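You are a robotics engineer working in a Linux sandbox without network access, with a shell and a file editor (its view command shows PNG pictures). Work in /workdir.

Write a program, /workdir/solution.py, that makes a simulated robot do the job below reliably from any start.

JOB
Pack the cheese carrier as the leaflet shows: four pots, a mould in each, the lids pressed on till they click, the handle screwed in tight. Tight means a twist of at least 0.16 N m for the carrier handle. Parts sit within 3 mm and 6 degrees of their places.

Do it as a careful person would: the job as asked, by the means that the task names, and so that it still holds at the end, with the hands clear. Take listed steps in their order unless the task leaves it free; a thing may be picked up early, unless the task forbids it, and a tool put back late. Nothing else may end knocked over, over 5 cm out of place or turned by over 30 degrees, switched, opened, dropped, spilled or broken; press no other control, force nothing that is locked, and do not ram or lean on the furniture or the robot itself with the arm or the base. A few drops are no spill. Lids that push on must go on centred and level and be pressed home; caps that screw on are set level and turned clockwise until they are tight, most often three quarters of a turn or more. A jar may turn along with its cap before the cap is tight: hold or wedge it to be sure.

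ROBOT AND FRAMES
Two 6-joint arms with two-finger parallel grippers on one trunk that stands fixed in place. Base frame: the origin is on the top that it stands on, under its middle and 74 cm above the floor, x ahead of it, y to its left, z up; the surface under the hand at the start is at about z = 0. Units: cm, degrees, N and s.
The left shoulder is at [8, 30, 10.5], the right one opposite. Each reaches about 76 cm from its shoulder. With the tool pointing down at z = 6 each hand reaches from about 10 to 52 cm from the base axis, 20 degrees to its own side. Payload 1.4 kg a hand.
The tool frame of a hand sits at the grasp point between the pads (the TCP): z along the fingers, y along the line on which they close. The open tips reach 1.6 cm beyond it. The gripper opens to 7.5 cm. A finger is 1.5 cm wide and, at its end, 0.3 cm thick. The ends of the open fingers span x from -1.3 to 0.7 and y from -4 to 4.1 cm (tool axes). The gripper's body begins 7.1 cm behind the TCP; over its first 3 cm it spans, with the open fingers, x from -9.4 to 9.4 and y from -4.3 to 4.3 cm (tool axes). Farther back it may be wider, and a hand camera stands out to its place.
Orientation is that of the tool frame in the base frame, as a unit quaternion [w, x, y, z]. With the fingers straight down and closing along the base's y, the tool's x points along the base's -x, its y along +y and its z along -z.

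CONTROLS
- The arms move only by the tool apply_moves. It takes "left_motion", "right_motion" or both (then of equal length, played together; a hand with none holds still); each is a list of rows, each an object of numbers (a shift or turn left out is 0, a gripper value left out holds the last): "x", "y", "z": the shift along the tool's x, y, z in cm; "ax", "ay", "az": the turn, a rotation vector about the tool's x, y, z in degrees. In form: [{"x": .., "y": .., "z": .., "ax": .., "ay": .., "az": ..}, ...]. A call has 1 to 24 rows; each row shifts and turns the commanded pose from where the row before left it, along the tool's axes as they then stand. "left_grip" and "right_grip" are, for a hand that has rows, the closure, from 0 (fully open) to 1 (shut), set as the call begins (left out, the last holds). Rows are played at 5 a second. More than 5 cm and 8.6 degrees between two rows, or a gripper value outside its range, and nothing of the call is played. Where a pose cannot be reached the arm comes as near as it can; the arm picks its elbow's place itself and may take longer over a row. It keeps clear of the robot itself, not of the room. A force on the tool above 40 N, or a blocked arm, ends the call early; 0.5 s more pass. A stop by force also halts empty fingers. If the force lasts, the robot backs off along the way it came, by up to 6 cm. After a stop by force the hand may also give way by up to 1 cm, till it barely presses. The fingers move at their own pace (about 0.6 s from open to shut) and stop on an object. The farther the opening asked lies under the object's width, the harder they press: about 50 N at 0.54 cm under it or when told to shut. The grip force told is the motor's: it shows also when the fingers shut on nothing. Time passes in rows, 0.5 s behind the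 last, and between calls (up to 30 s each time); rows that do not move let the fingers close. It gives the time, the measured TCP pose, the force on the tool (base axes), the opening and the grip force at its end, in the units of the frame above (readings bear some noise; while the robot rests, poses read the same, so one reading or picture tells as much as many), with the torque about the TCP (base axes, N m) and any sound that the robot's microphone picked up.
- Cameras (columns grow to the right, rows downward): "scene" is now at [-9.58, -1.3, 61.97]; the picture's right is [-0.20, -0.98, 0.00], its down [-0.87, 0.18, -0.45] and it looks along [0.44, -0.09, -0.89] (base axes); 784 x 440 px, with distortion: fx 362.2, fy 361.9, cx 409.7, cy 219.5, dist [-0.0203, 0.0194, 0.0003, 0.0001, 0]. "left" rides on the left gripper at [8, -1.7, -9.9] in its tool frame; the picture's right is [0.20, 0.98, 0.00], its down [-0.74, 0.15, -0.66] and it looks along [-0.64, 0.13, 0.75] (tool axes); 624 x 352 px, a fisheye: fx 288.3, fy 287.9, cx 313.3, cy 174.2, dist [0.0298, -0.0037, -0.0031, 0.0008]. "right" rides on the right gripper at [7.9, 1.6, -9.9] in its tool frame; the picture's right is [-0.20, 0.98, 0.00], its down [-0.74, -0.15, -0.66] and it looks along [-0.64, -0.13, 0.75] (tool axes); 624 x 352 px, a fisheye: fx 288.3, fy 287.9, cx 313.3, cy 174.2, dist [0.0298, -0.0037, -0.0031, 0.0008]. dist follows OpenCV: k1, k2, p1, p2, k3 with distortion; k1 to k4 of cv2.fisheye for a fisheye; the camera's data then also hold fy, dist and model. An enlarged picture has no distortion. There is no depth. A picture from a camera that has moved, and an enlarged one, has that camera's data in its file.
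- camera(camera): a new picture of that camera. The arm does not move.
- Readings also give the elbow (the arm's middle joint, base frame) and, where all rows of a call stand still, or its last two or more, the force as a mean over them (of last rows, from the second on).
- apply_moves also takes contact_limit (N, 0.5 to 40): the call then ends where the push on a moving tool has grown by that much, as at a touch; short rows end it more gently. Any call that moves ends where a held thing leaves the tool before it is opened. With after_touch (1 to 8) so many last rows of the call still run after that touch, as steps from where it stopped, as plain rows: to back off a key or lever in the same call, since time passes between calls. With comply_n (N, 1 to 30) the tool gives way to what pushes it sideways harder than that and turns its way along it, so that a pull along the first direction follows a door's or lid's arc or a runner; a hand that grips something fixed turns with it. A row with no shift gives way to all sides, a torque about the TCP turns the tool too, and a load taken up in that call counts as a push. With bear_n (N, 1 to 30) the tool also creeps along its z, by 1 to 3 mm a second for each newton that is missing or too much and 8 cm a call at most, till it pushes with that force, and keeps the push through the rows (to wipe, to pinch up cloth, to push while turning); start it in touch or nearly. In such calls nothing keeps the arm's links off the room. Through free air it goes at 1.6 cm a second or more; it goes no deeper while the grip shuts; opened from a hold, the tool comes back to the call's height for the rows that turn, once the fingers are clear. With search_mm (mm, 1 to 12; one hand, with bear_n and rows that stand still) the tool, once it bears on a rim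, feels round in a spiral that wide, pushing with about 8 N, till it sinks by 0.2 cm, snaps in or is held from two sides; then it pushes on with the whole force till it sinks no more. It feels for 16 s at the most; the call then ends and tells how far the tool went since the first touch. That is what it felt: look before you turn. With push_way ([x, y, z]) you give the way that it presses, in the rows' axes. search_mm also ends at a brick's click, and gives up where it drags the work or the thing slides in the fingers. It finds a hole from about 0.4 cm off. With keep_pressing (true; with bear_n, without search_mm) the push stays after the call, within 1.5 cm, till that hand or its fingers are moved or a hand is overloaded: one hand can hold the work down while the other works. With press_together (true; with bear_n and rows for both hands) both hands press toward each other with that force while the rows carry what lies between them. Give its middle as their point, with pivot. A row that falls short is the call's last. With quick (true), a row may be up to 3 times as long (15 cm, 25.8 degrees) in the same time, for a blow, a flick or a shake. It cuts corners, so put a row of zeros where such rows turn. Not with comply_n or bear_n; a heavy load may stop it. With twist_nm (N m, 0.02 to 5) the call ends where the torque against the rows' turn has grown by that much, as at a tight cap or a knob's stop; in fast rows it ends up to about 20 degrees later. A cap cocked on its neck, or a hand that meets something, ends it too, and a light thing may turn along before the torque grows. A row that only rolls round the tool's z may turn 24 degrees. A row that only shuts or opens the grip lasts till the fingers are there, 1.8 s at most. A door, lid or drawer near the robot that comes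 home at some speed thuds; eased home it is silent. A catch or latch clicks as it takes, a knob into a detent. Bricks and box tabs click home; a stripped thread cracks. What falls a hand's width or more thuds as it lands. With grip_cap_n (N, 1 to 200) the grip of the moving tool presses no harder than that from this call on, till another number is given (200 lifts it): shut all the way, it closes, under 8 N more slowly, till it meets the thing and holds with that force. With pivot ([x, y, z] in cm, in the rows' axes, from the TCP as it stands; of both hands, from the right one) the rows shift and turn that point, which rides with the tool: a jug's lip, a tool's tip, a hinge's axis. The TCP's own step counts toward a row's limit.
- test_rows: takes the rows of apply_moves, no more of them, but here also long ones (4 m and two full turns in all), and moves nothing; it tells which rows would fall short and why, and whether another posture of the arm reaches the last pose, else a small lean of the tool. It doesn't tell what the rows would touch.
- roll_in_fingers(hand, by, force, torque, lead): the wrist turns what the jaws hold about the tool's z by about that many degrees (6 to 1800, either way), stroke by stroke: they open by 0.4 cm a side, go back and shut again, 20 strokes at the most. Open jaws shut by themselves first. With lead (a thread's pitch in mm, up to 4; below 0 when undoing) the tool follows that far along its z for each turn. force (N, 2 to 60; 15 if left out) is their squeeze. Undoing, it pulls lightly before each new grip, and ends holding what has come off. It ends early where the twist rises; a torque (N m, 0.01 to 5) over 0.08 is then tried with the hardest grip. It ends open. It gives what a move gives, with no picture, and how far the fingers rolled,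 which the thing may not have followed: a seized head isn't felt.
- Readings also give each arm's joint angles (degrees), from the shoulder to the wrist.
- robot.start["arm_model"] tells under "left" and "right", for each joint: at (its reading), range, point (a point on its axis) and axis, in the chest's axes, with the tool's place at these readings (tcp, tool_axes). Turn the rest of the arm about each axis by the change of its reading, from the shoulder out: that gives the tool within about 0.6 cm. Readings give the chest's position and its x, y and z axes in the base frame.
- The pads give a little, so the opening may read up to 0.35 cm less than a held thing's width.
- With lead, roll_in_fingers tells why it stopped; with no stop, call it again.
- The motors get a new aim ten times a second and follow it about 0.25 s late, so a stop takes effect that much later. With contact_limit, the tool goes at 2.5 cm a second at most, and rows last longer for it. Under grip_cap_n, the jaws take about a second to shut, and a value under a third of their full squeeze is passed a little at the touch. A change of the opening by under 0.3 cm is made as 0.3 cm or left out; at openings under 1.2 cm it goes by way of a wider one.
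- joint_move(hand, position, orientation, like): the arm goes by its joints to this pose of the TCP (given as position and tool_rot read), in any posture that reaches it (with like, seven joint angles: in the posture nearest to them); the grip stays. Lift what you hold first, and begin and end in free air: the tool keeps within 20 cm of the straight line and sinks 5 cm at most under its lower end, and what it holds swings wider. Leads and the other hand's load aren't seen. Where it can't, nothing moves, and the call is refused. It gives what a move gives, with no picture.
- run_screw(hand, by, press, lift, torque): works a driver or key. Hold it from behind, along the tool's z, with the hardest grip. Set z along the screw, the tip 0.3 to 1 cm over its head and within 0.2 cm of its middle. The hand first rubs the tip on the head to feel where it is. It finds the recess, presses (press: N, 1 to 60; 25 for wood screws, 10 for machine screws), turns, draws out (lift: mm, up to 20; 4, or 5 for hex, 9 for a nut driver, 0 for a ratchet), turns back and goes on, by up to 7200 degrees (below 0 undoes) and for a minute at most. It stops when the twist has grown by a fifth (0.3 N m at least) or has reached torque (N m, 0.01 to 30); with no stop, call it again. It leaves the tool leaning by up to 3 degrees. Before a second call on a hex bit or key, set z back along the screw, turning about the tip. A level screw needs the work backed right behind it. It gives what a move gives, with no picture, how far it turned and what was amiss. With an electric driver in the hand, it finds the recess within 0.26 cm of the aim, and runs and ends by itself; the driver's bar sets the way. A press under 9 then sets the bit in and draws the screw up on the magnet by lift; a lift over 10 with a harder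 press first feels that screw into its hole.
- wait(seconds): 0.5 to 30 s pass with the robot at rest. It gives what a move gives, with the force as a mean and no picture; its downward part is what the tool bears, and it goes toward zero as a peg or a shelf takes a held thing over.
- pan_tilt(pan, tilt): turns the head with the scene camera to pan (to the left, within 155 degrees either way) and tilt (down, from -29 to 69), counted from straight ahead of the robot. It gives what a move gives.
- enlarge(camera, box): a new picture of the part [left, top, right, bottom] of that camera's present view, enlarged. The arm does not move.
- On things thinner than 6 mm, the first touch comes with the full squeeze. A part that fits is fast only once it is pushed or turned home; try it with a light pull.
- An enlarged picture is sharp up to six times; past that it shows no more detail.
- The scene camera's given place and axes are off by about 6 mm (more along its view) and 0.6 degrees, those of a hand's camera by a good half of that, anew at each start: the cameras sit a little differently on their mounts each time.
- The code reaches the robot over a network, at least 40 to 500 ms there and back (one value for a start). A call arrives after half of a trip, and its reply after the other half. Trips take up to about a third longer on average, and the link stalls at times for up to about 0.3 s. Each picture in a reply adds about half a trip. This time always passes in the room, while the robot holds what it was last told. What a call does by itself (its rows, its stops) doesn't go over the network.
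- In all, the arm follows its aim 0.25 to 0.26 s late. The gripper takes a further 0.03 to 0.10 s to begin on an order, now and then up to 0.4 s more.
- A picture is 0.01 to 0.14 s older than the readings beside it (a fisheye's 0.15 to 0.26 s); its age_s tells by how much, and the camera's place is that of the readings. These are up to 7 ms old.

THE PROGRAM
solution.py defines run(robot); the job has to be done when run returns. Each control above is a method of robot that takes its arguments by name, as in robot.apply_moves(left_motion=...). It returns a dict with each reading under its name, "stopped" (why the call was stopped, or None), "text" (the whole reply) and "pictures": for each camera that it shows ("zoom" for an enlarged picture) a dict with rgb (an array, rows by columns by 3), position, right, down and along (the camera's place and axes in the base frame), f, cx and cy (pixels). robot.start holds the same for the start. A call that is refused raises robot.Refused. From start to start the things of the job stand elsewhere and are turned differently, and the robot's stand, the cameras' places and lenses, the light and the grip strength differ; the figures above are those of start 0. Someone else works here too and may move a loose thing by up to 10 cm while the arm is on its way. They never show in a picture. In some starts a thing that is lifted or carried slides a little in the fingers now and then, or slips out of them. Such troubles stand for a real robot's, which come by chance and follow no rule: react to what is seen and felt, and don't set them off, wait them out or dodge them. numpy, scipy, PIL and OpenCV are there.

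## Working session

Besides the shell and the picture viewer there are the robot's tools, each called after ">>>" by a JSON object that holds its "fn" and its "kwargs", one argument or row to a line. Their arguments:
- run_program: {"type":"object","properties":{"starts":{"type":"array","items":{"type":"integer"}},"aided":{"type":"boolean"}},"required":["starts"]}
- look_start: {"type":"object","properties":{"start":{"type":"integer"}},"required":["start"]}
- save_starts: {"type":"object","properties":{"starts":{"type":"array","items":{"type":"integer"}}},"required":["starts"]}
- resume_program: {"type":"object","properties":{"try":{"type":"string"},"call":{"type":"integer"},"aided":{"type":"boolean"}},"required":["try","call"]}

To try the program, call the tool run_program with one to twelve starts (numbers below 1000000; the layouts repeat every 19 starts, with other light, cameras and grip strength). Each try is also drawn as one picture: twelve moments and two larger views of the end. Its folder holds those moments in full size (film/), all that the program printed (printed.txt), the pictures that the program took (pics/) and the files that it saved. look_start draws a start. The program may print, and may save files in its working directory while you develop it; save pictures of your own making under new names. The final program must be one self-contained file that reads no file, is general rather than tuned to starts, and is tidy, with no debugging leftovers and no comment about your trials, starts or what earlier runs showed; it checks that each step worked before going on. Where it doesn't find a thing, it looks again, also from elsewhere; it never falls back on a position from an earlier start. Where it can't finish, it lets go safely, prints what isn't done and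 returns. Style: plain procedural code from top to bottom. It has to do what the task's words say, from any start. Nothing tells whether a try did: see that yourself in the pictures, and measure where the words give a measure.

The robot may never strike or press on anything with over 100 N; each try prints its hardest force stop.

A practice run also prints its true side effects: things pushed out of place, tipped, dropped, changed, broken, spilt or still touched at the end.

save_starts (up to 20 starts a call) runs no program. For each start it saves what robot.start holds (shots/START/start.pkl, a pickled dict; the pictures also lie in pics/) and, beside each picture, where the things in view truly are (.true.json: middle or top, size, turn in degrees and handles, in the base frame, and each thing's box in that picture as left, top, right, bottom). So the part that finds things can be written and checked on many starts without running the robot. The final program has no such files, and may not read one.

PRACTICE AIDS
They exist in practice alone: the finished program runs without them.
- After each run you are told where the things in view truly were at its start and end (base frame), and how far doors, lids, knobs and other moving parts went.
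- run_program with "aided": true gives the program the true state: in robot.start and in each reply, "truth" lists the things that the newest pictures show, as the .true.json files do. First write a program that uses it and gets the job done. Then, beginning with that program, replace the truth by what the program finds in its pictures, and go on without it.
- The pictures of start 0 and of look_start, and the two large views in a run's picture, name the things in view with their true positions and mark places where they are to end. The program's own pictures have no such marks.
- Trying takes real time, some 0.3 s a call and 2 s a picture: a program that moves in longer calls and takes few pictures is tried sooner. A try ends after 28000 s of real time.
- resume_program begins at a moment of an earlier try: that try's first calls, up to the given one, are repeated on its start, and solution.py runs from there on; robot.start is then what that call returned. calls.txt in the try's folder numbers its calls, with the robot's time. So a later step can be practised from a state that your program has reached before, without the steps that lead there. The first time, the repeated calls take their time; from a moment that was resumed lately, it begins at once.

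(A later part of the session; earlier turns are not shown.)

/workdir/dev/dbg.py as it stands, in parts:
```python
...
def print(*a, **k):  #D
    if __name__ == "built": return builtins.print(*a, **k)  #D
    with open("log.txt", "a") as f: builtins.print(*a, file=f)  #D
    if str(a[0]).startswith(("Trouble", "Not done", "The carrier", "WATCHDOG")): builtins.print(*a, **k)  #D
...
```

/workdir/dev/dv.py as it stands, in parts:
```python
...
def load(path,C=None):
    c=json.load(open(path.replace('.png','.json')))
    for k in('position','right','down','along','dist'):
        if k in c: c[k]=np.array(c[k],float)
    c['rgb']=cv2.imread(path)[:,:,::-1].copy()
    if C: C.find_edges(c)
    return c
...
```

>>> {"fn": "run_program", "kwargs": {
  "starts": [412,413,414,415,416,417,418,419,420,421,422,423],
  "aided": false
}}

```text
start 412: the program ran to its end; ended at 621 s after 433 calls; force stops 0; side effects: none; picture: runs/023_start412/film.png
truly, at the start (base frame, cm): cheese carrier middle [32.3, 4.0, 1.9], turned -90.0 degrees; cheese pot middle [36.4, 47.8, 3.1], turned -89.0 degrees; cheese mould middle [39.8, -10.9, 3.2], turned -90.0 degrees; cheese pot middle [36.6, 39.4, 3.1], turned -89.0 degrees; cheese mould middle [39.8, -19.3, 3.2], turned -90.0 degrees; cheese pot middle [36.7, 31.0, 3.1], turned -89.0 degrees; cheese mould middle [39.8, -27.7, 3.2], turned -90.0 degrees; cheese pot middle [36.9, 22.6, 3.1], turned -89.0 degrees; cheese mould middle [39.8, -36.1, 3.2], turned -90.0 degrees; cheese lid middle [31.3, -10.9, 1.7], turned -90.0 degrees; cheese lid middle [31.3, -19.3, 1.7], turned -90.0 degrees; cheese lid middle [31.3, -27.7, 1.7], turned -90.0 degrees; cheese lid middle [31.3, -36.1, 1.7], turned -90.0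 degrees; carrier handle middle [18.0, -26.7, 1.9], turned 179.0 degrees; steel tray middle [36.6, 35.2, 0.7], turned -89.0 degrees; steel tray middle [31.8, -23.5, 0.7], turned -90.0 degrees
truly, at the end (base frame, cm): cheese carrier middle [32.3, 4.0, 1.9], turned -90.0 degrees; cheese pot middle [27.9, 8.5, 3.9], turned -167.0 degrees; cheese mould middle [36.8, 8.4, 5.2], turned -70.0 degrees; cheese pot middle [27.8, -0.3, 3.9], turned -157.0 degrees; cheese mould middle [27.9, 8.6, 5.2], turned -48.0 degrees; cheese pot middle [36.8, 8.4, 3.9], turned -127.0 degrees; cheese mould middle [36.9, -0.4, 5.2], turned -67.0 degrees; cheese pot middle [36.8, -0.4, 3.9], turned -121.0 degrees; cheese mould middle [27.8, -0.3, 5.2], turned -24.0 degrees; cheese lid middle [36.8, 8.4, 8.5], turned -77.0 degrees; cheese lid middle [27.9, 8.6, 8.5], turned -53.0 degrees; cheese lid middle [36.9, -0.4, 8.5], turned -51.0 degrees; cheese lid middle [27.8, -0.3, 8.5], turned -21.0 degrees; carrier handle middle [32.3, 4.0, 8.3], turned -73.0 degrees; steel tray middle [36.6, 35.2, 0.7], turned -89.0 degrees; steel tray middle [31.8, -23.5, 0.7], turned -90.0 degrees
Trouble: the mould slipped out of the fingers
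Trouble: the handle slipped out of the fingers
The carrier is packed.

start 413: the program ran to its end; ended at 592 s after 382 calls; force stops 0; side effects: none; picture: runs/023_start413/film.png
truly, at the start (base frame, cm): cheese carrier middle [34.0, 4.4, 1.9], turned -90.0 degrees; cheese pot middle [39.1, 44.1, 3.1], turned -90.0 degrees; cheese mould middle [39.8, -10.9, 3.2], turned -90.0 degrees; cheese pot middle [39.1, 35.7, 3.1], turned -90.0 degrees; cheese mould middle [39.8, -19.3, 3.2], turned -90.0 degrees; cheese pot middle [38.2, 26.3, 3.1], turned 103.0 degrees; cheese mould middle [39.8, -27.7, 3.2], turned -90.0 degrees; cheese pot middle [39.1, 18.9, 3.1], turned -90.0 degrees; cheese mould middle [39.8, -36.1, 3.2], turned -90.0 degrees; cheese lid middle [31.3, -10.9, 1.7], turned -90.0 degrees; cheese lid middle [31.3, -19.3, 1.7], turned -90.0 degrees; cheese lid middle [32.7, -28.3, 1.7], turned 174.0 degrees; cheese lid middle [31.3, -36.1, 1.7], turned -90.0 degrees; carrier handle middle [17.8, -25.4, 1.8], turned -122.0 degrees; steel tray middle [39.1, 31.5, 0.7], turned -90.0 degrees; steel tray middle [31.8, -23.5, 0.7], turned -90.0 degrees
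truly, at the end (base frame, cm): cheese carrier middle [34.0, 4.4, 1.9], turned -90.0 degrees; cheese pot middle [29.7, 8.9, 3.9], turned -153.0 degrees; cheese mould middle [38.4, 8.9, 5.2], turned -69.0 degrees; cheese pot middle [29.6, 0.1, 3.9], turned -150.0 degrees; cheese mould middle [29.7, 9.0, 5.2], turned -48.0 degrees; cheese pot middle [38.4, 8.8, 3.9], turned 78.0 degrees; cheese mould middle [38.5, 0.0, 5.2], turned -50.0 degrees; cheese pot middle [38.4, 0.0, 3.9], turned -98.0 degrees; cheese mould middle [29.7, 0.1, 5.2], turned -28.0 degrees; cheese lid middle [38.4, 8.9, 8.5], turned -77.0 degrees; cheese lid middle [29.7, 9.0, 8.5], turned -54.0 degrees; cheese lid middle [38.5, 0.0, 8.5], turned -148.0 degrees; cheese lid middle [29.7, 0.1, 8.5], turned -25.0 degrees; carrier handle middle [34.0, 4.4, 8.3], turned -70.0 degrees; steel tray middle [31.8, -23.5, 0.7], turned -90.0 degrees; steel tray middle [39.1, 31.5, 0.7], turned -90.0 degrees
The carrier is packed.

start 414: the program ran to its end; ended at 693 s after 403 calls; force stops 0; side effects: none; picture: runs/023_start414/film.png
truly, at the start (base frame, cm): cheese carrier middle [32.5, 4.1, 1.9], turned -95.0 degrees; cheese pot middle [34.2, 48.0, 3.1], turned -84.0 degrees; cheese mould middle [39.8, -10.9, 3.2], turned -90.0 degrees; cheese pot middle [35.1, 39.7, 3.1], turned -84.0 degrees; cheese mould middle [39.8, -19.3, 3.2], turned -90.0 degrees; cheese pot middle [36.1, 31.3, 3.1], turned -84.0 degrees; cheese mould middle [39.8, -27.7, 3.2], turned -90.0 degrees; cheese pot middle [37.0, 23.0, 3.1], turned -84.0 degrees; cheese mould middle [39.8, -36.1, 3.2], turned -90.0 degrees; cheese lid middle [31.3, -10.9, 1.7], turned -90.0 degrees; cheese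 lid middle [31.3, -19.3, 1.7], turned -90.0 degrees; cheese lid middle [31.3, -27.7, 1.7], turned -90.0 degrees; cheese lid middle [31.3, -36.1, 1.7], turned -90.0 degrees; carrier handle middle [18.2, -34.2, 1.9], turned 103.0 degrees; steel tray middle [35.6, 35.5, 0.7], turned -84.0 degrees; steel tray middle [31.8, -23.5, 0.7], turned -90.0 degrees
truly, at the end (base frame, cm): cheese carrier middle [32.5, 4.1, 1.9], turned -95.0 degrees; cheese pot middle [28.5, 9.0, 3.9], turned -158.0 degrees; cheese mould middle [37.4, 8.2, 5.2], turned -76.0 degrees; cheese pot middle [27.7, 0.3, 3.9], turned -155.0 degrees; cheese mould middle [28.5, 9.0, 5.2], turned -48.0 degrees; cheese pot middle [37.4, 8.2, 3.9], turned -120.0 degrees; cheese mould middle [36.5, -0.6, 5.2], turned -76.0 degrees; cheese pot middle [36.4, -0.6, 3.9], turned -116.0 degrees; cheese mould middle [27.7, 0.4, 5.2], turned -24.0 degrees; cheese lid middle [37.4, 8.2, 8.5], turned -77.0 degrees; cheese lid middle [28.5, 9.0, 8.5], turned -54.0 degrees; cheese lid middle [36.5, -0.6, 8.5], turned -51.0 degrees; cheese lid middle [27.7, 0.4, 8.5], turned -22.0 degrees; carrier handle middle [32.5, 4.1, 8.3], turned -94.0 degrees; steel tray middle [35.6, 35.5, 0.7], turned -84.0 degrees; steel tray middle [31.8, -23.5, 0.7], turned -90.0 degrees
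Trouble: the mould slipped out of the fingers
The carrier is packed.

start 415: the program ran to its end; ended at 731 s after 415 calls; force stops 0; side effects: none; picture: runs/023_start415/film.png
truly, at the start (base frame, cm): cheese carrier middle [32.3, 4.0, 1.9], turned -90.0 degrees; cheese pot middle [39.1, 44.1, 3.1], turned -90.0 degrees; cheese mould middle [39.8, -10.9, 3.2], turned -90.0 degrees; cheese pot middle [39.1, 35.7, 3.1], turned -90.0 degrees; cheese mould middle [39.8, -19.3, 3.2], turned -90.0 degrees; cheese pot middle [39.1, 27.3, 3.1], turned -90.0 degrees; cheese mould middle [41.4, -28.6, 3.2], turned -15.0 degrees; cheese pot middle [39.1, 18.9, 3.1], turned -90.0 degrees; cheese mould middle [39.8, -36.1, 3.2], turned -90.0 degrees; cheese lid middle [31.3, -10.9, 1.7], turned -90.0 degrees; cheese lid middle [31.3, -19.3, 1.7], turned -90.0 degrees; cheese lid middle [31.3, -27.7, 1.7], turned -90.0 degrees; cheese lid middle [31.3, -36.1, 1.7], turned -90.0 degrees; carrier handle middle [23.3, -38.1, 2.1], turned -8.0 degrees; steel tray middle [39.1, 31.5, 0.7], turned -90.0 degrees; steel tray middle [31.8, -23.5, 0.7], turned -90.0 degrees
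truly, at the end (base frame, cm): cheese carrier middle [32.3, 4.0, 1.9], turned -90.0 degrees; cheese pot middle [28.0, 8.5, 3.9], turned -157.0 degrees; cheese mould middle [36.8, 8.4, 5.2], turned -70.0 degrees; cheese pot middle [36.8, 8.5, 3.9], turned -149.0 degrees; cheese mould middle [28.0, 8.5, 5.2], turned -47.0 degrees; cheese pot middle [28.0, -0.3, 3.9], turned -139.0 degrees; cheese mould middle [36.9, -0.4, 5.2], turned 23.0 degrees; cheese pot middle [36.8, -0.4, 3.9], turned -117.0 degrees; cheese mould middle [27.9, -0.3, 5.2], turned -26.0 degrees; cheese lid middle [36.8, 8.4, 8.5], turned -77.0 degrees; cheese lid middle [28.0, 8.5, 8.5], turned -53.0 degrees; cheese lid middle [36.9, -0.4, 8.5], turned -52.0 degrees; cheese lid middle [27.9, -0.3, 8.5], turned -53.0 degrees; carrier handle middle [32.3, 4.0, 8.3], turned 115.0 degrees; steel tray middle [31.8, -23.5, 0.7], turned -90.0 degrees; steel tray middle [39.1, 31.5, 0.7], turned -90.0 degrees
Trouble: the handle slipped out of the fingers
The carrier is packed.

start 416: the program ran to its end; ended at 631 s after 390 calls; force stops 0; side effects: none; picture: runs/023_start416/film.png
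truly, at the start (base frame, cm): cheese carrier middle [32.9, 3.5, 1.9], turned -93.0 degrees; cheese pot middle [38.1, 45.1, 3.1], turned -68.0 degrees; cheese mould middle [39.8, -10.9, 3.2], turned -90.0 degrees; cheese pot middle [39.1, 35.7, 3.1], turned -90.0 degrees; cheese mould middle [39.8, -19.3, 3.2], turned -90.0 degrees; cheese pot middle [37.9, 27.7, 3.1], turned 21.0 degrees; cheese mould middle [39.8, -27.7, 3.2], turned -90.0 degrees; cheese pot middle [39.1, 18.9, 3.1], turned -90.0 degrees; cheese mould middle [40.6, -37.3, 3.2], turned 82.0 degrees; cheese lid middle [31.3, -10.9, 1.7], turned -90.0 degrees; cheese lid middle [31.3, -19.3, 1.7], turned -90.0 degrees; cheese lid middle [31.3, -27.7, 1.7], turned -90.0 degrees; cheese lid middle [31.3, -36.1, 1.7], turned -90.0 degrees; carrier handle middle [23.8, -33.4, 2.1], turned -75.0 degrees; steel tray middle [39.1, 31.5, 0.7], turned -90.0 degrees; steel tray middle [31.8, -23.5, 0.7], turned -90.0 degrees
truly, at the end (base frame, cm): cheese carrier middle [32.8, 3.6, 1.9], turned -93.0 degrees; cheese pot middle [28.7, 8.3, 3.9], turned -138.0 degrees; cheese mould middle [37.7, 7.7, 5.2], turned -71.0 degrees; cheese pot middle [28.1, -0.5, 3.9], turned -154.0 degrees; cheese mould middle [28.7, 8.4, 5.2], turned -48.0 degrees; cheese pot middle [37.6, 7.7, 3.9], turned -41.0 degrees; cheese mould middle [37.2, -1.1, 5.2], turned -52.0 degrees; cheese pot middle [37.1, -1.1, 3.9], turned -119.0 degrees; cheese mould middle [28.1, -0.4, 5.2], turned 146.0 degrees; cheese lid middle [37.7, 7.7, 8.5], turned -77.0 degrees; cheese lid middle [28.7, 8.4, 8.5], turned -55.0 degrees; cheese lid middle [37.2, -1.1, 8.5], turned -53.0 degrees; cheese lid middle [28.1, -0.4, 8.5], turned -25.0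 degrees; carrier handle middle [32.8, 3.6, 8.3], turned -75.0 degrees; steel tray middle [39.1, 31.5, 0.7], turned -90.0 degrees; steel tray middle [31.8, -23.5, 0.7], turned -90.0 degrees
The carrier is packed.

start 417: the program ran to its end; ended at 880 s after 460 calls; force stops 0; side effects: none; picture: runs/023_start417/film.png
truly, at the start (base frame, cm): cheese carrier middle [32.3, -16.0, 1.9], turned -90.0 degrees; cheese pot middle [37.1, 23.6, 3.1], turned -95.0 degrees; cheese mould middle [39.8, -30.9, 3.2], turned -90.0 degrees; cheese pot middle [39.1, 15.7, 3.1], turned -90.0 degrees; cheese mould middle [39.8, -39.3, 3.2], turned -90.0 degrees; cheese pot middle [39.1, 7.3, 3.1], turned -90.0 degrees; cheese mould middle [39.8, -47.7, 3.2], turned -90.0 degrees; cheese pot middle [39.1, -1.1, 3.1], turned -90.0 degrees; cheese mould middle [39.8, -56.1, 3.2], turned -90.0 degrees; cheese lid middle [31.3, -30.9, 1.7], turned -90.0 degrees; cheese lid middle [31.3, -39.3, 1.7], turned -90.0 degrees; cheese lid middle [25.4, -48.2, 1.7], turned 113.0 degrees; cheese lid middle [31.3, -56.1, 1.7], turned -90.0 degrees; carrier handle middle [4.6, -49.6, 1.5], turned -125.0 degrees; blue t-shirt middle [56.9, 21.6, 3.3], its own corners (two of the hem, then the upper outer ends) [[50.4, 21.4, 0.1], [55.8, 21.0, 0.1], [60.5, 11.8, 0.1], [51.6, 28.9, 0.1]], the middle of its top edge [63.6, 20.5, 0.2], 18% lying open; steel tray middle [39.1, 11.5, 0.7], turned -90.0 degrees
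truly, at the end (base frame, cm): cheese carrier middle [32.3, -16.0, 1.9], turned -90.0 degrees; cheese pot middle [27.9, -11.5, 3.9], turned -140.0 degrees; cheese mould middle [36.9, -11.7, 5.2], turned -58.0 degrees; cheese pot middle [36.8, -11.7, 3.9], turned -120.0 degrees; cheese mould middle [36.8, -20.5, 5.2], turned -58.0 degrees; cheese pot middle [27.8, -20.4, 3.9], turned -120.0 degrees; cheese mould middle [27.8, -11.5, 5.2], turned -22.0 degrees; cheese pot middle [36.8, -20.4, 3.9], turned -105.0 degrees; cheese mould middle [27.8, -20.3, 5.2], turned -28.0 degrees; cheese lid middle [36.9, -11.7, 8.5], turned -58.0 degrees; cheese lid middle [36.8, -20.5, 8.5], turned -54.0 degrees; cheese lid middle [27.8, -11.5, 8.5], turned -166.0 degrees; cheese lid middle [27.8, -20.3, 8.5], turned -21.0 degrees; carrier handle middle [4.6, -49.6, 1.5], turned -125.0 degrees; steel tray middle [31.8, -43.5, 0.7], turned -90.0 degrees; steel tray middle [39.0, 11.5, 0.7], turned -90.0 degrees
Trouble: the pot slipped out of the fingers
Trouble: the handle is no longer where it was seen
Trouble: no handle is to be seen
Trouble: no handle is to be seen
Trouble: no handle is to be seen
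Trouble: no handle is to be seen
Not done: 1 handle

start 418: the program ran to its end; ended at 575 s after 407 calls; force stops 0; side effects: none; picture: runs/023_start418/film.png
truly, at the start (base frame, cm): cheese carrier middle [33.4, -6.1, 1.9], turned -95.0 degrees; cheese pot middle [38.1, 39.3, 3.1], turned -96.0 degrees; cheese mould middle [39.8, -20.9, 3.2], turned -90.0 degrees; cheese pot middle [37.4, 29.5, 3.1], turned -10.0 degrees; cheese mould middle [39.8, -29.3, 3.2], turned -90.0 degrees; cheese pot middle [36.5, 22.6, 3.1], turned -96.0 degrees; cheese mould middle [39.8, -37.7, 3.2], turned -90.0 degrees; cheese pot middle [35.7, 14.3, 3.1], turned -96.0 degrees; cheese mould middle [39.8, -46.1, 3.2], turned -90.0 degrees; cheese lid middle [31.3, -20.9, 1.7], turned -90.0 degrees; cheese lid middle [31.3, -29.3, 1.7], turned -90.0 degrees; cheese lid middle [31.3, -37.7, 1.7], turned -90.0 degrees; cheese lid middle [31.3, -46.0, 1.7], turned -90.0 degrees; carrier handle middle [24.8, -45.3, 2.0], turned 51.0 degrees; steel tray middle [36.9, 26.8, 0.7], turned -96.0 degrees; steel tray middle [31.8, -33.5, 0.7], turned -90.0 degrees
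truly, at the end (base frame, cm): cheese carrier middle [33.4, -6.1, 1.9], turned -95.0 degrees; cheese pot middle [29.5, -1.2, 3.9], turned -164.0 degrees; cheese mould middle [38.4, -2.1, 5.2], turned -64.0 degrees; cheese pot middle [38.3, -2.1, 3.9], turned -53.0 degrees; cheese mould middle [29.6, -1.2, 5.2], turned -44.0 degrees; cheese pot middle [28.7, -10.1, 3.9], turned -112.0 degrees; cheese mould middle [37.6, -10.9, 5.2], turned -48.0 degrees; cheese pot middle [37.5, -10.9, 3.9], turned -121.0 degrees; cheese mould middle [28.7, -10.2, 5.2], turned -27.0 degrees; cheese lid middle [38.4, -2.1, 8.5], turned -69.0 degrees; cheese lid middle [29.6, -1.2, 8.5], turned -43.0 degrees; cheese lid middle [37.6, -10.9, 8.5], turned -45.0 degrees; cheese lid middle [28.7, -10.2, 8.5], turned -20.0 degrees; carrier handle middle [33.4, -6.1, 8.3], turned -94.0 degrees; steel tray middle [31.8, -33.5, 0.7], turned -90.0 degrees; steel tray middle [36.9, 26.8, 0.7], turned -96.0 degrees
The carrier is packed.

start 419: the program ran to its end; ended at 740 s after 403 calls; force stops 0; side effects: none; picture: runs/023_start419/film.png
truly, at the start (base frame, cm): cheese carrier middle [35.1, 4.4, 1.9], turned -92.0 degrees; cheese pot middle [40.7, 43.5, 3.1], turned 94.0 degrees; cheese mould middle [39.8, -10.9, 3.2], turned -90.0 degrees; cheese pot middle [39.1, 35.7, 3.1], turned -90.0 degrees; cheese mould middle [39.8, -19.3, 3.2], turned -90.0 degrees; cheese pot middle [39.1, 27.3, 3.1], turned -90.0 degrees; cheese mould middle [39.8, -27.7, 3.2], turned -90.0 degrees; cheese pot middle [39.1, 18.9, 3.1], turned -90.0 degrees; cheese mould middle [39.8, -36.1, 3.2], turned -90.0 degrees; cheese lid middle [31.3, -10.9, 1.7], turned -90.0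 degrees; cheese lid middle [31.3, -19.3, 1.7], turned -90.0 degrees; cheese lid middle [31.3, -27.7, 1.7], turned -90.0 degrees; cheese lid middle [31.3, -36.1, 1.7], turned -90.0 degrees; carrier handle middle [21.3, -37.2, 2.0], turned 167.0 degrees; steel tray middle [39.1, 31.5, 0.7], turned -90.0 degrees; steel tray middle [31.8, -23.5, 0.7], turned -90.0 degrees
truly, at the end (base frame, cm): cheese carrier middle [35.1, 4.5, 1.9], turned -92.0 degrees; cheese pot middle [31.0, 9.1, 3.9], turned 28.0 degrees; cheese mould middle [39.8, 8.7, 5.2], turned -72.0 degrees; cheese pot middle [30.5, 0.3, 3.9], turned -166.0 degrees; cheese mould middle [31.0, 9.1, 5.2], turned -50.0 degrees; cheese pot middle [39.7, 8.7, 3.9], turned -118.0 degrees; cheese mould middle [39.5, -0.1, 5.2], turned -53.0 degrees; cheese pot middle [39.5, -0.1, 3.9], turned -114.0 degrees; cheese mould middle [30.5, 0.4, 5.2], turned -30.0 degrees; cheese lid middle [39.8, 8.7, 8.5], turned -78.0 degrees; cheese lid middle [31.0, 9.1, 8.5], turned -57.0 degrees; cheese lid middle [39.5, -0.1, 8.5], turned -55.0 degrees; cheese lid middle [30.5, 0.4, 8.5], turned -28.0 degrees; carrier handle middle [35.1, 4.5, 8.3], turned -73.0 degrees; steel tray middle [39.1, 31.5, 0.7], turned -90.0 degrees; steel tray middle [31.8, -23.4, 0.7], turned -90.0 degrees
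The carrier is packed.

start 420: the program ran to its end; ended at 656 s after 427 calls; force stops 0; side effects: none; picture: runs/023_start420/film.png
truly, at the start (base frame, cm): cheese carrier middle [34.3, -15.4, 1.9], turned -91.0 degrees; cheese pot middle [39.1, 24.1, 3.1], turned -90.0 degrees; cheese mould middle [39.8, -30.9, 3.2], turned -90.0 degrees; cheese pot middle [37.7, 15.6, 3.1], turned 31.0 degrees; cheese mould middle [39.8, -39.3, 3.2], turned -90.0 degrees; cheese pot middle [39.1, 7.3, 3.1], turned -90.0 degrees; cheese mould middle [39.8, -47.7, 3.2], turned -90.0 degrees; cheese pot middle [39.1, -1.1, 3.1], turned -90.0 degrees; cheese mould middle [39.8, -56.1, 3.2], turned -90.0 degrees; cheese lid middle [31.3, -30.9, 1.7], turned -90.0 degrees; cheese lid middle [31.3, -39.3, 1.7], turned -90.0 degrees; cheese lid middle [25.4, -48.0, 1.7], turned 92.0 degrees; cheese lid middle [31.3, -56.1, 1.7], turned -90.0 degrees; carrier handle middle [3.5, -49.6, 1.5], turned -100.0 degrees; blue t-shirt middle [56.9, 21.6, 3.3], its own corners (two of the hem, then the upper outer ends) [[50.4, 21.4, 0.1], [55.8, 21.0, 0.1], [60.5, 11.8, 0.1], [51.6, 28.9, 0.1]], the middle of its top edge [63.6, 20.5, 0.2], 18% lying open; steel tray middle [39.1, 11.5, 0.7], turned -90.0 degrees
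truly, at the end (base frame, cm): cheese carrier middle [34.3, -15.5, 1.9], turned -90.0 degrees; cheese pot middle [29.9, -11.0, 3.9], turned -138.0 degrees; cheese mould middle [38.8, -11.1, 5.2], turned -58.0 degrees; cheese pot middle [38.7, -11.1, 3.9], turned 3.0 degrees; cheese mould middle [38.8, -19.9, 5.2], turned -58.0 degrees; cheese pot middle [29.9, -19.7, 3.9], turned -119.0 degrees; cheese mould middle [29.9, -10.9, 5.2], turned -23.0 degrees; cheese pot middle [38.7, -19.9, 3.9], turned -102.0 degrees; cheese mould middle [29.8, -19.6, 5.2], turned -25.0 degrees; cheese lid middle [38.8, -11.1, 8.5], turned -58.0 degrees; cheese lid middle [38.8, -19.9, 8.5], turned -52.0 degrees; cheese lid middle [29.9, -10.9, 8.5], turned 174.0 degrees; cheese lid middle [29.8, -19.6, 8.5], turned -20.0 degrees; carrier handle middle [34.3, -15.5, 8.3], turned -76.0 degrees; steel tray middle [31.8, -43.5, 0.7], turned -90.0 degrees; steel tray middle [39.1, 11.5, 0.7], turned -90.0 degrees
The carrier is packed.

start 421: the program ran to its end; ended at 639 s after 413 calls; force stops 0; side effects: none; picture: runs/023_start421/film.png
truly, at the start (base frame, cm): cheese carrier middle [33.7, 4.2, 1.9], turned -96.0 degrees; cheese pot middle [33.1, 48.3, 3.1], turned -82.0 degrees; cheese mould middle [39.8, -10.9, 3.2], turned -90.0 degrees; cheese pot middle [34.3, 40.0, 3.1], turned -82.0 degrees; cheese mould middle [39.8, -19.3, 3.2], turned -90.0 degrees; cheese pot middle [35.5, 31.7, 3.1], turned -82.0 degrees; cheese mould middle [38.1, -27.2, 3.2], turned 51.0 degrees; cheese pot middle [36.6, 23.4, 3.1], turned -82.0 degrees; cheese mould middle [39.8, -36.1, 3.2], turned -90.0 degrees; cheese lid middle [31.3, -10.9, 1.7], turned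 -90.0 degrees; cheese lid middle [31.3, -19.3, 1.7], turned -90.0 degrees; cheese lid middle [28.0, -27.0, 1.7], turned 107.0 degrees; cheese lid middle [31.3, -36.1, 1.7], turned -90.0 degrees; carrier handle middle [23.4, -34.3, 2.1], turned 87.0 degrees; steel tray middle [34.9, 35.9, 0.7], turned -82.0 degrees; steel tray middle [31.8, -23.5, 0.7], turned -90.0 degrees
truly, at the end (base frame, cm): cheese carrier middle [33.7, 4.2, 1.9], turned -96.0 degrees; cheese pot middle [29.9, 9.1, 3.9], turned -148.0 degrees; cheese mould middle [38.7, 8.2, 5.2], turned -71.0 degrees; cheese pot middle [29.0, 0.3, 3.9], turned -171.0 degrees; cheese mould middle [29.9, 9.2, 5.2], turned -50.0 degrees; cheese pot middle [38.7, 8.2, 3.9], turned -120.0 degrees; cheese mould middle [37.8, -0.7, 5.2], turned 87.0 degrees; cheese pot middle [37.7, -0.7, 3.9], turned -119.0 degrees; cheese mould middle [29.1, 0.3, 5.2], turned -28.0 degrees; cheese lid middle [38.7, 8.2, 8.5], turned -77.0 degrees; cheese lid middle [29.9, 9.2, 8.5], turned -55.0 degrees; cheese lid middle [37.8, -0.7, 8.5], turned 140.0 degrees; cheese lid middle [29.1, 0.3, 8.5], turned -26.0 degrees; carrier handle middle [33.7, 4.2, 8.3], turned -97.0 degrees; steel tray middle [34.9, 35.9, 0.7], turned -82.0 degrees; steel tray middle [31.8, -23.5, 0.7], turned -90.0 degrees
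Trouble: the mould slipped out of the fingers
Trouble: the handle slipped out of the fingers
The carrier is packed.

start 422: the program ran to its end; ended at 791 s after 458 calls; force stops 0; side effects: none; picture: runs/023_start422/film.png
truly, at the start (base frame, cm): cheese carrier middle [32.3, -16.0, 1.9], turned -90.0 degrees; cheese pot middle [37.9, 25.1, 3.1], turned 147.0 degrees; cheese mould middle [39.8, -30.9, 3.2], turned -90.0 degrees; cheese pot middle [39.1, 15.7, 3.1], turned -90.0 degrees; cheese mould middle [39.8, -39.3, 3.2], turned -90.0 degrees; cheese pot middle [39.1, 7.3, 3.1], turned -90.0 degrees; cheese mould middle [39.8, -47.7, 3.2], turned -90.0 degrees; cheese pot middle [39.1, -1.1, 3.1], turned -90.0 degrees; cheese mould middle [39.8, -56.1, 3.2], turned -90.0 degrees; cheese lid middle [31.3, -30.9, 1.7], turned -90.0 degrees; cheese lid middle [25.0, -39.5, 1.7], turned -12.0 degrees; cheese lid middle [31.3, -47.7, 1.7], turned -90.0 degrees; cheese lid middle [31.3, -56.1, 1.7], turned -90.0 degrees; carrier handle middle [10.5, -48.3, 1.5], turned -115.0 degrees; blue t-shirt middle [56.9, 21.6, 3.3], its own corners (two of the hem, then the upper outer ends) [[50.4, 21.4, 0.1], [55.8, 21.0, 0.1], [60.5, 11.8, 0.1], [51.6, 28.9, 0.1]], the middle of its top edge [63.6, 20.5, 0.2], 18% lying open; steel tray middle [39.1, 11.5, 0.7], turned -90.0 degrees
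truly, at the end (base frame, cm): cheese carrier middle [32.3, -16.0, 1.9], turned -90.0 degrees; cheese pot middle [27.9, -11.6, 3.9], turned 93.0 degrees; cheese mould middle [36.8, -11.7, 5.2], turned -59.0 degrees; cheese pot middle [36.8, -11.7, 3.9], turned -120.0 degrees; cheese mould middle [36.9, -20.3, 5.2], turned -59.0 degrees; cheese pot middle [27.9, -20.4, 3.9], turned -121.0 degrees; cheese mould middle [28.0, -11.6, 5.2], turned -24.0 degrees; cheese pot middle [36.8, -20.4, 3.9], turned -106.0 degrees; cheese mould middle [27.9, -20.4, 5.2], turned -30.0 degrees; cheese lid middle [36.8, -11.7, 8.5], turned -58.0 degrees; cheese lid middle [36.9, -20.3, 8.5], turned 29.0 degrees; cheese lid middle [28.0, -11.6, 8.5], turned 6.0 degrees; cheese lid middle [27.9, -20.4, 8.5], turned -23.0 degrees; carrier handle middle [32.3, -16.0, 8.3], turned -102.0 degrees; steel tray middle [31.8, -43.5, 0.7], turned -90.0 degrees; steel tray middle [39.1, 11.5, 0.7], turned -90.0 degrees
The carrier is packed.

start 423: the program ran to its end; ended at 644 s after 392 calls; force stops 0; side effects: none; picture: runs/023_start423/film.png
truly, at the start (base frame, cm): cheese carrier middle [32.3, -1.0, 1.9], turned -90.0 degrees; cheese pot middle [39.1, 39.1, 3.1], turned -90.0 degrees; cheese mould middle [39.8, -15.9, 3.2], turned -90.0 degrees; cheese pot middle [39.1, 30.7, 3.1], turned -90.0 degrees; cheese mould middle [39.8, -24.3, 3.2], turned -90.0 degrees; cheese pot middle [39.1, 22.3, 3.1], turned -90.0 degrees; cheese mould middle [39.8, -32.7, 3.2], turned -90.0 degrees; cheese pot middle [39.1, 13.9, 3.1], turned -90.0 degrees; cheese mould middle [39.8, -41.1, 3.2], turned -90.0 degrees; cheese lid middle [31.3, -15.9, 1.7], turned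 -90.0 degrees; cheese lid middle [31.3, -24.3, 1.7], turned -90.0 degrees; cheese lid middle [31.3, -32.7, 1.7], turned -90.0 degrees; cheese lid middle [31.3, -41.1, 1.7], turned -90.0 degrees; carrier handle middle [22.7, -38.2, 2.1], turned 100.0 degrees; steel tray middle [39.1, 26.5, 0.7], turned -90.0 degrees; steel tray middle [31.8, -28.5, 0.7], turned -90.0 degrees
truly, at the end (base frame, cm): cheese carrier middle [32.3, -1.0, 1.9], turned -90.0 degrees; cheese pot middle [27.9, 3.5, 3.9], turned -153.0 degrees; cheese mould middle [36.8, 3.3, 5.2], turned -67.0 degrees; cheese pot middle [36.7, 3.4, 3.9], turned -132.0 degrees; cheese mould middle [27.9, 3.5, 5.2], turned -43.0 degrees; cheese pot middle [28.0, -5.4, 3.9], turned -134.0 degrees; cheese mould middle [36.9, -5.4, 5.2], turned -46.0 degrees; cheese pot middle [36.8, -5.4, 3.9], turned -115.0 degrees; cheese mould middle [28.0, -5.4, 5.2], turned -25.0 degrees; cheese lid middle [36.8, 3.3, 8.5], turned -73.0 degrees; cheese lid middle [27.9, 3.5, 8.5], turned -48.0 degrees; cheese lid middle [36.9, -5.4, 8.5], turned -46.0 degrees; cheese lid middle [28.0, -5.4, 8.5], turned -19.0 degrees; carrier handle middle [32.3, -1.0, 8.3], turned -87.0 degrees; steel tray middle [31.8, -28.5, 0.7], turned -90.0 degrees; steel tray middle [39.1, 26.5, 0.7], turned -90.0 degrees
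The carrier is packed.
```

```bash
cd /workdir/runs/023_start417; ls; ls pics | tail -150 | tr '\n' ' '; echo; wc -l calls.txt; tail -190 calls.txt | cut -c1-200
```

```text
calls.txt
film
film.png
pics
printed.txt
solution.py
299_zoom.json 299_zoom.png 312_zoom.json 312_zoom.png 314_zoom.json 314_zoom.png 317_zoom.json 317_zoom.png 323_zoom.json 323_zoom.png 325_zoom.json 325_zoom.png 338_zoom.json 338_zoom.png 340_zoom.json 340_zoom.png 343_zoom.json 343_zoom.png 345_zoom.json 345_zoom.png 349_zoom.json 349_zoom.png 351_zoom.json 351_zoom.png 353_zoom.json 353_zoom.png 357_zoom.json 357_zoom.png 360_zoom.json 360_zoom.png 364_zoom.json 364_zoom.png 367_zoom.json 367_zoom.png 370_zoom.json 370_zoom.png 374_zoom.json 374_zoom.png 377_zoom.json 377_zoom.png 379_zoom.json 379_zoom.png 381_zoom.json 381_zoom.png 383_zoom.json 383_zoom.png 385_zoom.json 385_zoom.png 387_zoom.json 387_zoom.png 389_zoom.json 389_zoom.png 391_zoom.json 391_zoom.png 393_zoom.json 393_zoom.png 396_zoom.json 396_zoom.png 398_zoom.json 398_zoom.png 401_zoom.json 401_zoom.png 404_zoom.json 404_zoom.png 407_zoom.json 407_zoom.png 411_zoom.json 411_zoom.png 415_zoom.json 415_zoom.png 418_zoom.json 418_zoom.png 420_zoom.json 420_zoom.png 422_zoom.json 422_zoom.png 424_zoom.json 424_zoom.png 426_zoom.json 426_zoom.png 428_zoom.json 428_zoom.png 430_zoom.json 430_zoom.png 432_zoom.json 432_zoom.png 435_zoom.json 435_zoom.png 437_zoom.json 437_zoom.png 439_zoom.json 439_zoom.png 442_zoom.json 442_zoom.png 445_zoom.json 445_zoom.png 449_zoom.json 449_zoom.png 452_zoom.json 452_zoom.png 456_zoom.json 456_zoom.png 458_zoom.json 458_zoom.png 461_zoom.json 461_zoom.png 463_zoom.json 463_zoom.png 465_zoom.json 465_zoom.png 467_zoom.json 467_zoom.png 469_zoom.json 469_zoom.png 471_zoom.json 471_zoom.png 473_zoom.json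 473_zoom.png 475_zoom.json 475_zoom.png 478_zoom.json 478_zoom.png 480_zoom.json 480_zoom.png 483_zoom.json 483_zoom.png 486_zoom.json 486_zoom.png 489_zoom.json 489_zoom.png 493_zoom.json 493_zoom.png 497_zoom.json 497_zoom.png 499_zoom.json 499_zoom.png 501_zoom.json 501_zoom.png 503_zoom.json 503_zoom.png 505_zoom.json 505_zoom.png 508_zoom.json 508_zoom.png 510_zoom.json 510_zoom.png 512_zoom.json 512_zoom.png 514_zoom.json 514_zoom.png 
460 calls.txt
271 416.6 s enlarge
272 421.6 s apply_moves
273 421.9 s enlarge
274 424.5 s apply_moves
275 425.0 s enlarge
276 426.9 s apply_moves
277 427.9 s apply_moves
278 428.9 s apply_moves
279 430.6 s apply_moves
280 434.6 s apply_moves
281 434.9 s enlarge
282 437.2 s apply_moves
283 437.5 s enlarge
284 439.7 s apply_moves
285 440.7 s apply_moves
286 441.7 s apply_moves
287 442.7 s apply_moves
288 443.9 s apply_moves
289 445.3 s apply_moves
290 446.7 s apply_moves
291 448.1 s apply_moves
292 450.1 s apply_moves
293 451.3 s apply_moves
294 452.9 s apply_moves
295 453.2 s enlarge
296 459.1 s apply_moves
297 459.4 s enlarge
298 463.3 s apply_moves
299 464.6 s pan_tilt
300 464.9 s enlarge
301 468.6 s apply_moves
302 468.9 s enlarge
303 475.0 s apply_moves
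304 476.2 s pan_tilt
305 476.6 s enlarge
306 482.1 s apply_moves
307 482.4 s enlarge
308 485.9 s apply_moves
309 486.2 s enlarge
310 487.7 s apply_moves
311 489.3 s apply_moves
312 491.7 s apply_moves
313 492.0 s enlarge
314 495.7 s apply_moves
315 497.0 s pan_tilt
316 497.3 s enlarge
317 501.0 s apply_moves
318 502.3 s pan_tilt
319 502.6 s enlarge
320 506.2 s apply_moves
321 508.0 s pan_tilt
322 508.3 s enlarge
323 512.1 s apply_moves
324 514.0 s pan_tilt
325 514.3 s enlarge
326 520.8 s apply_moves
327 522.0 s apply_moves
328 523.2 s pan_tilt
329 523.5 s enlarge
330 528.0 s apply_moves
331 528.3 s enlarge
332 531.1 s apply_moves
333 531.4 s enlarge
334 534.4 s apply_moves
335 534.7 s enlarge
336 537.1 s apply_moves
337 537.4 s enlarge
338 540.3 s apply_moves
339 540.6 s enlarge
340 543.4 s apply_moves
341 543.7 s enlarge
342 546.6 s apply_moves
343 546.9 s enlarge
344 549.9 s apply_moves
345 550.1 s enlarge
346 554.8 s apply_moves
347 555.1 s enlarge
348 558.8 s apply_moves
349 559.1 s enlarge
350 562.3 s apply_moves
351 562.6 s enlarge
352 566.7 s apply_moves
353 568.0 s pan_tilt
354 568.3 s enlarge
355 576.8 s apply_moves
356 578.1 s pan_tilt
357 578.4 s enlarge
358 586.2 s apply_moves
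359 588.1 s pan_tilt
360 588.4 s enlarge
361 596.7 s apply_moves
362 598.5 s pan_tilt
363 598.8 s enlarge
364 611.1 s apply_moves
365 612.2 s apply_moves
366 613.5 s pan_tilt
367 613.8 s enlarge
368 623.1 s apply_moves
369 623.4 s enlarge
370 627.1 s apply_moves
371 627.4 s enlarge
372 632.0 s apply_moves
373 632.3 s enlarge
374 636.1 s apply_moves
375 636.5 s enlarge
376 640.1 s apply_moves
377 640.4 s enlarge
378 644.6 s apply_moves
379 644.9 s enlarge
380 649.3 s apply_moves
381 649.6 s enlarge
382 653.5 s apply_moves
383 653.8 s enlarge
384 659.3 s apply_moves
385 659.6 s enlarge
386 663.1 s apply_moves
387 663.4 s enlarge
388 666.6 s apply_moves
389 666.9 s enlarge
390 670.9 s apply_moves
391 672.2 s pan_tilt
392 672.5 s enlarge
393 682.6 s apply_moves
394 684.0 s pan_tilt
395 684.2 s enlarge
396 693.9 s apply_moves
397 695.7 s pan_tilt
398 696.0 s enlarge
399 704.4 s apply_moves
400 706.2 s pan_tilt
401 706.5 s enlarge
402 718.5 s apply_moves
403 719.7 s apply_moves
404 721.0 s pan_tilt
405 721.3 s enlarge
406 732.1 s apply_moves
407 732.4 s enlarge
408 736.0 s apply_moves
409 736.4 s enlarge
410 741.4 s apply_moves
411 741.7 s enlarge
412 745.6 s apply_moves
413 745.9 s enlarge
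414 749.7 s apply_moves
415 750.0 s enlarge
416 754.5 s apply_moves
417 754.8 s enlarge
418 759.4 s apply_moves
419 759.7 s enlarge
420 764.1 s apply_moves
421 764.5 s enlarge
422 770.2 s apply_moves
423 770.6 s enlarge
424 774.0 s apply_moves
425 774.3 s enlarge
426 777.7 s apply_moves
427 778.0 s enlarge
428 782.3 s apply_moves
429 783.5 s pan_tilt
430 783.8 s enlarge
431 792.6 s apply_moves
432 793.9 s pan_tilt
433 794.2 s enlarge
434 803.1 s apply_moves
435 805.0 s pan_tilt
436 805.3 s enlarge
437 814.4 s apply_moves
438 816.3 s pan_tilt
439 816.6 s enlarge
440 828.7 s apply_moves
441 829.9 s apply_moves
442 831.2 s pan_tilt
443 831.5 s enlarge
444 841.9 s apply_moves
445 842.2 s enlarge
446 846.2 s apply_moves
447 846.5 s enlarge
448 852.1 s apply_moves
449 852.4 s enlarge
450 856.2 s apply_moves
451 856.5 s enlarge
452 860.2 s apply_moves
453 860.5 s enlarge
454 865.5 s apply_moves
455 865.8 s enlarge
456 870.3 s apply_moves
457 870.5 s enlarge
458 875.1 s apply_moves
459 875.4 s enlarge
460 879.6 s apply_moves
```

View /workdir/runs/023_start417/film.png

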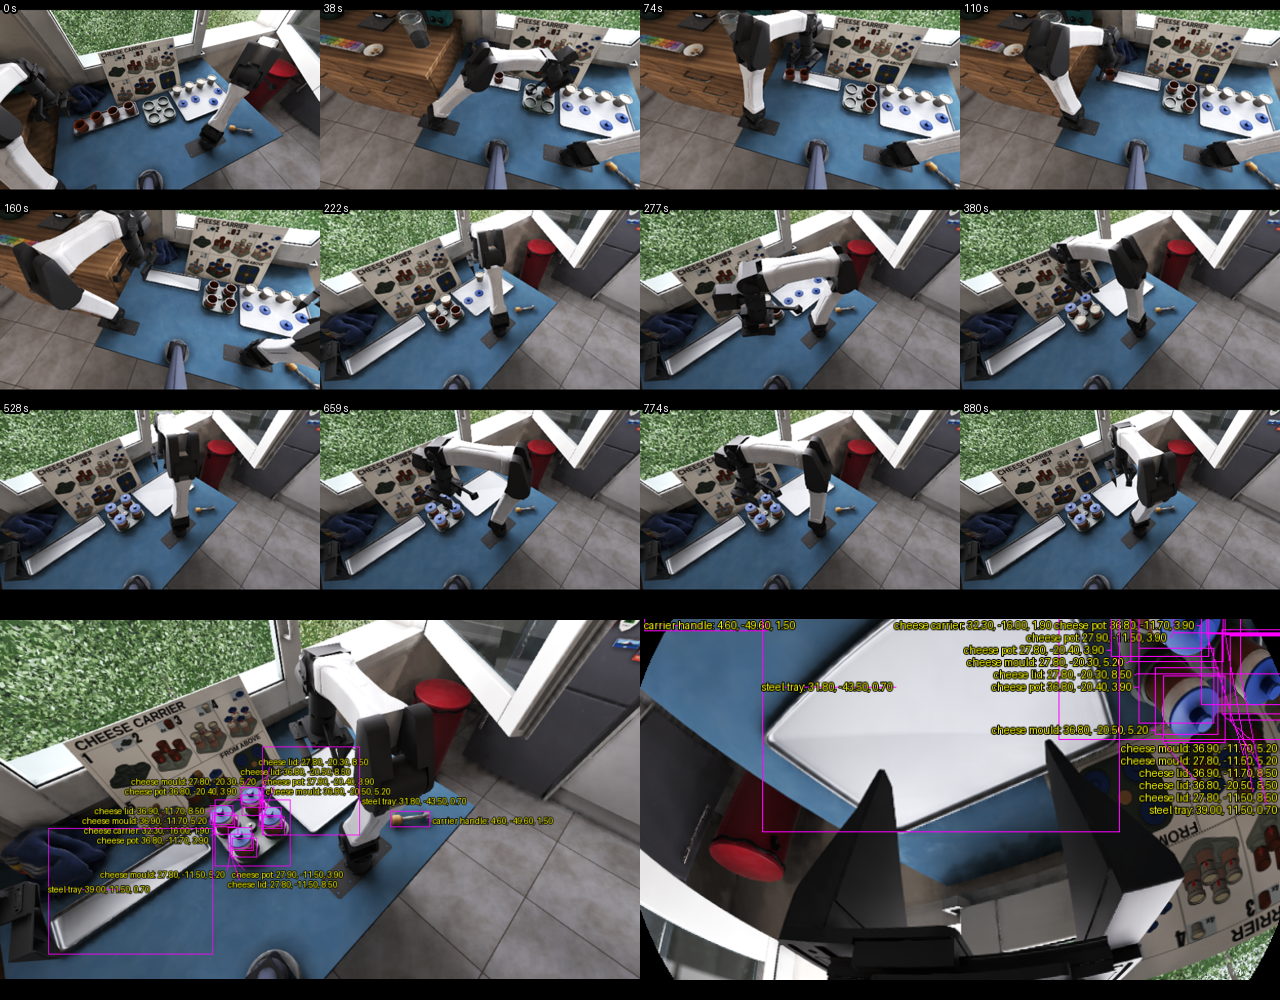

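```bash
cd /workdir/runs/023_start417; ls pics/*.png | wc -l; grep -c enlarge calls.txt; python - <<'E'
import glob,json,re
calls=[l.split() for l in open('calls.txt') if 'enlarge' in l]
pics=sorted(p for p in glob.glob('pics/*_zoom.png'))
print(len(calls),len(pics))
for c,p in list(zip(calls[::-1],pics[::-1]))[::-1]:
    if 295<=int(c[0])<=390:
        j=json.load(open(p.replace('.png','.json')))
        print(c[0],c[1],p,[round(x,1) for x in j['position']],[round(x,2) for x in j['along']])
E
```

```text
145
142
142 142
295 453.2 pics/338_zoom.png [17.4, -22.8, 21.4] [0.78, 0.2, -0.59]
297 459.4 pics/340_zoom.png [7.2, -39.8, 21.5] [-0.16, -0.62, -0.77]
300 464.9 pics/343_zoom.png [-10.4, -5.5, 63.4] [0.44, -0.43, -0.79]
302 468.9 pics/345_zoom.png [7.0, -38.9, 23.5] [-0.17, -0.69, -0.71]
305 476.6 pics/349_zoom.png [-10.4, -5.5, 63.4] [0.44, -0.43, -0.79]
307 482.4 pics/351_zoom.png [7.6, -37.5, 24.9] [-0.16, -0.79, -0.59]
309 486.2 pics/353_zoom.png [12.6, -41.2, 16.3] [-0.46, -0.44, -0.77]
313 492.0 pics/357_zoom.png [7.3, -37.2, 25.0] [-0.17, -0.8, -0.58]
316 497.3 pics/360_zoom.png [-10.4, -5.5, 63.4] [0.44, -0.43, -0.79]
319 502.6 pics/364_zoom.png [-10.4, -5.5, 63.4] [0.44, -0.43, -0.79]
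322 508.3 pics/367_zoom.png [-9.1, 0.4, 62.3] [0.49, 0.03, -0.87]
325 514.3 pics/370_zoom.png [-10.4, -5.5, 63.4] [0.44, -0.43, -0.79]
329 523.5 pics/374_zoom.png [-10.4, -5.5, 63.4] [0.44, -0.43, -0.79]
331 528.3 pics/377_zoom.png [24.8, -38.8, 25.7] [0.59, -0.48, -0.65]
333 531.4 pics/379_zoom.png [26.0, -24.9, 25.6] [0.76, 0.0, -0.65]
335 534.7 pics/381_zoom.png [18.2, -13.0, 25.4] [0.59, 0.49, -0.65]
337 537.4 pics/383_zoom.png [9.3, -23.9, 25.6] [0.58, 0.49, -0.65]
339 540.6 pics/385_zoom.png [12.7, -28.4, 25.6] [0.75, -0.13, -0.65]
341 543.7 pics/387_zoom.png [11.5, -34.3, 25.6] [0.38, -0.66, -0.65]
343 546.9 pics/389_zoom.png [6.3, -37.0, 25.7] [-0.26, -0.71, -0.65]
345 550.1 pics/391_zoom.png [14.7, -48.7, 25.6] [0.12, -0.75, -0.65]
347 555.1 pics/393_zoom.png [15.6, -23.3, 25.4] [0.72, 0.24, -0.65]
349 559.1 pics/396_zoom.png [20.6, -20.1, 25.6] [0.72, 0.24, -0.65]
351 562.6 pics/398_zoom.png [15.4, -16.0, 26.0] [0.75, -0.12, -0.65]
354 568.3 pics/401_zoom.png [-10.4, -5.5, 63.4] [0.44, -0.43, -0.79]
357 578.4 pics/404_zoom.png [-10.4, -5.5, 63.4] [0.44, -0.43, -0.79]
360 588.4 pics/407_zoom.png [-9.1, 0.4, 62.3] [0.49, 0.03, -0.87]
363 598.8 pics/411_zoom.png [-10.4, -5.5, 63.4] [0.44, -0.43, -0.79]
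367 613.8 pics/415_zoom.png [-10.4, -5.5, 63.4] [0.44, -0.43, -0.79]
369 623.4 pics/418_zoom.png [24.7, -39.1, 25.6] [0.59, -0.48, -0.65]
371 627.4 pics/420_zoom.png [26.0, -25.0, 25.4] [0.76, -0.01, -0.65]
373 632.3 pics/422_zoom.png [18.3, -13.3, 25.7] [0.58, 0.49, -0.65]
375 636.5 pics/424_zoom.png [9.3, -23.7, 25.6] [0.58, 0.49, -0.65]
377 640.4 pics/426_zoom.png [12.6, -28.5, 25.9] [0.75, -0.14, -0.65]
379 644.9 pics/428_zoom.png [11.7, -34.1, 25.6] [0.38, -0.65, -0.66]
381 649.6 pics/430_zoom.png [6.4, -37.0, 25.5] [-0.26, -0.72, -0.65]
383 653.8 pics/432_zoom.png [14.4, -48.9, 25.5] [0.13, -0.75, -0.65]
385 659.6 pics/435_zoom.png [15.4, -23.2, 25.9] [0.72, 0.24, -0.65]
387 663.4 pics/437_zoom.png [20.6, -20.0, 25.8] [0.72, 0.25, -0.65]
389 666.9 pics/439_zoom.png [15.7, -16.0, 25.5] [0.75, -0.11, -0.66]
```

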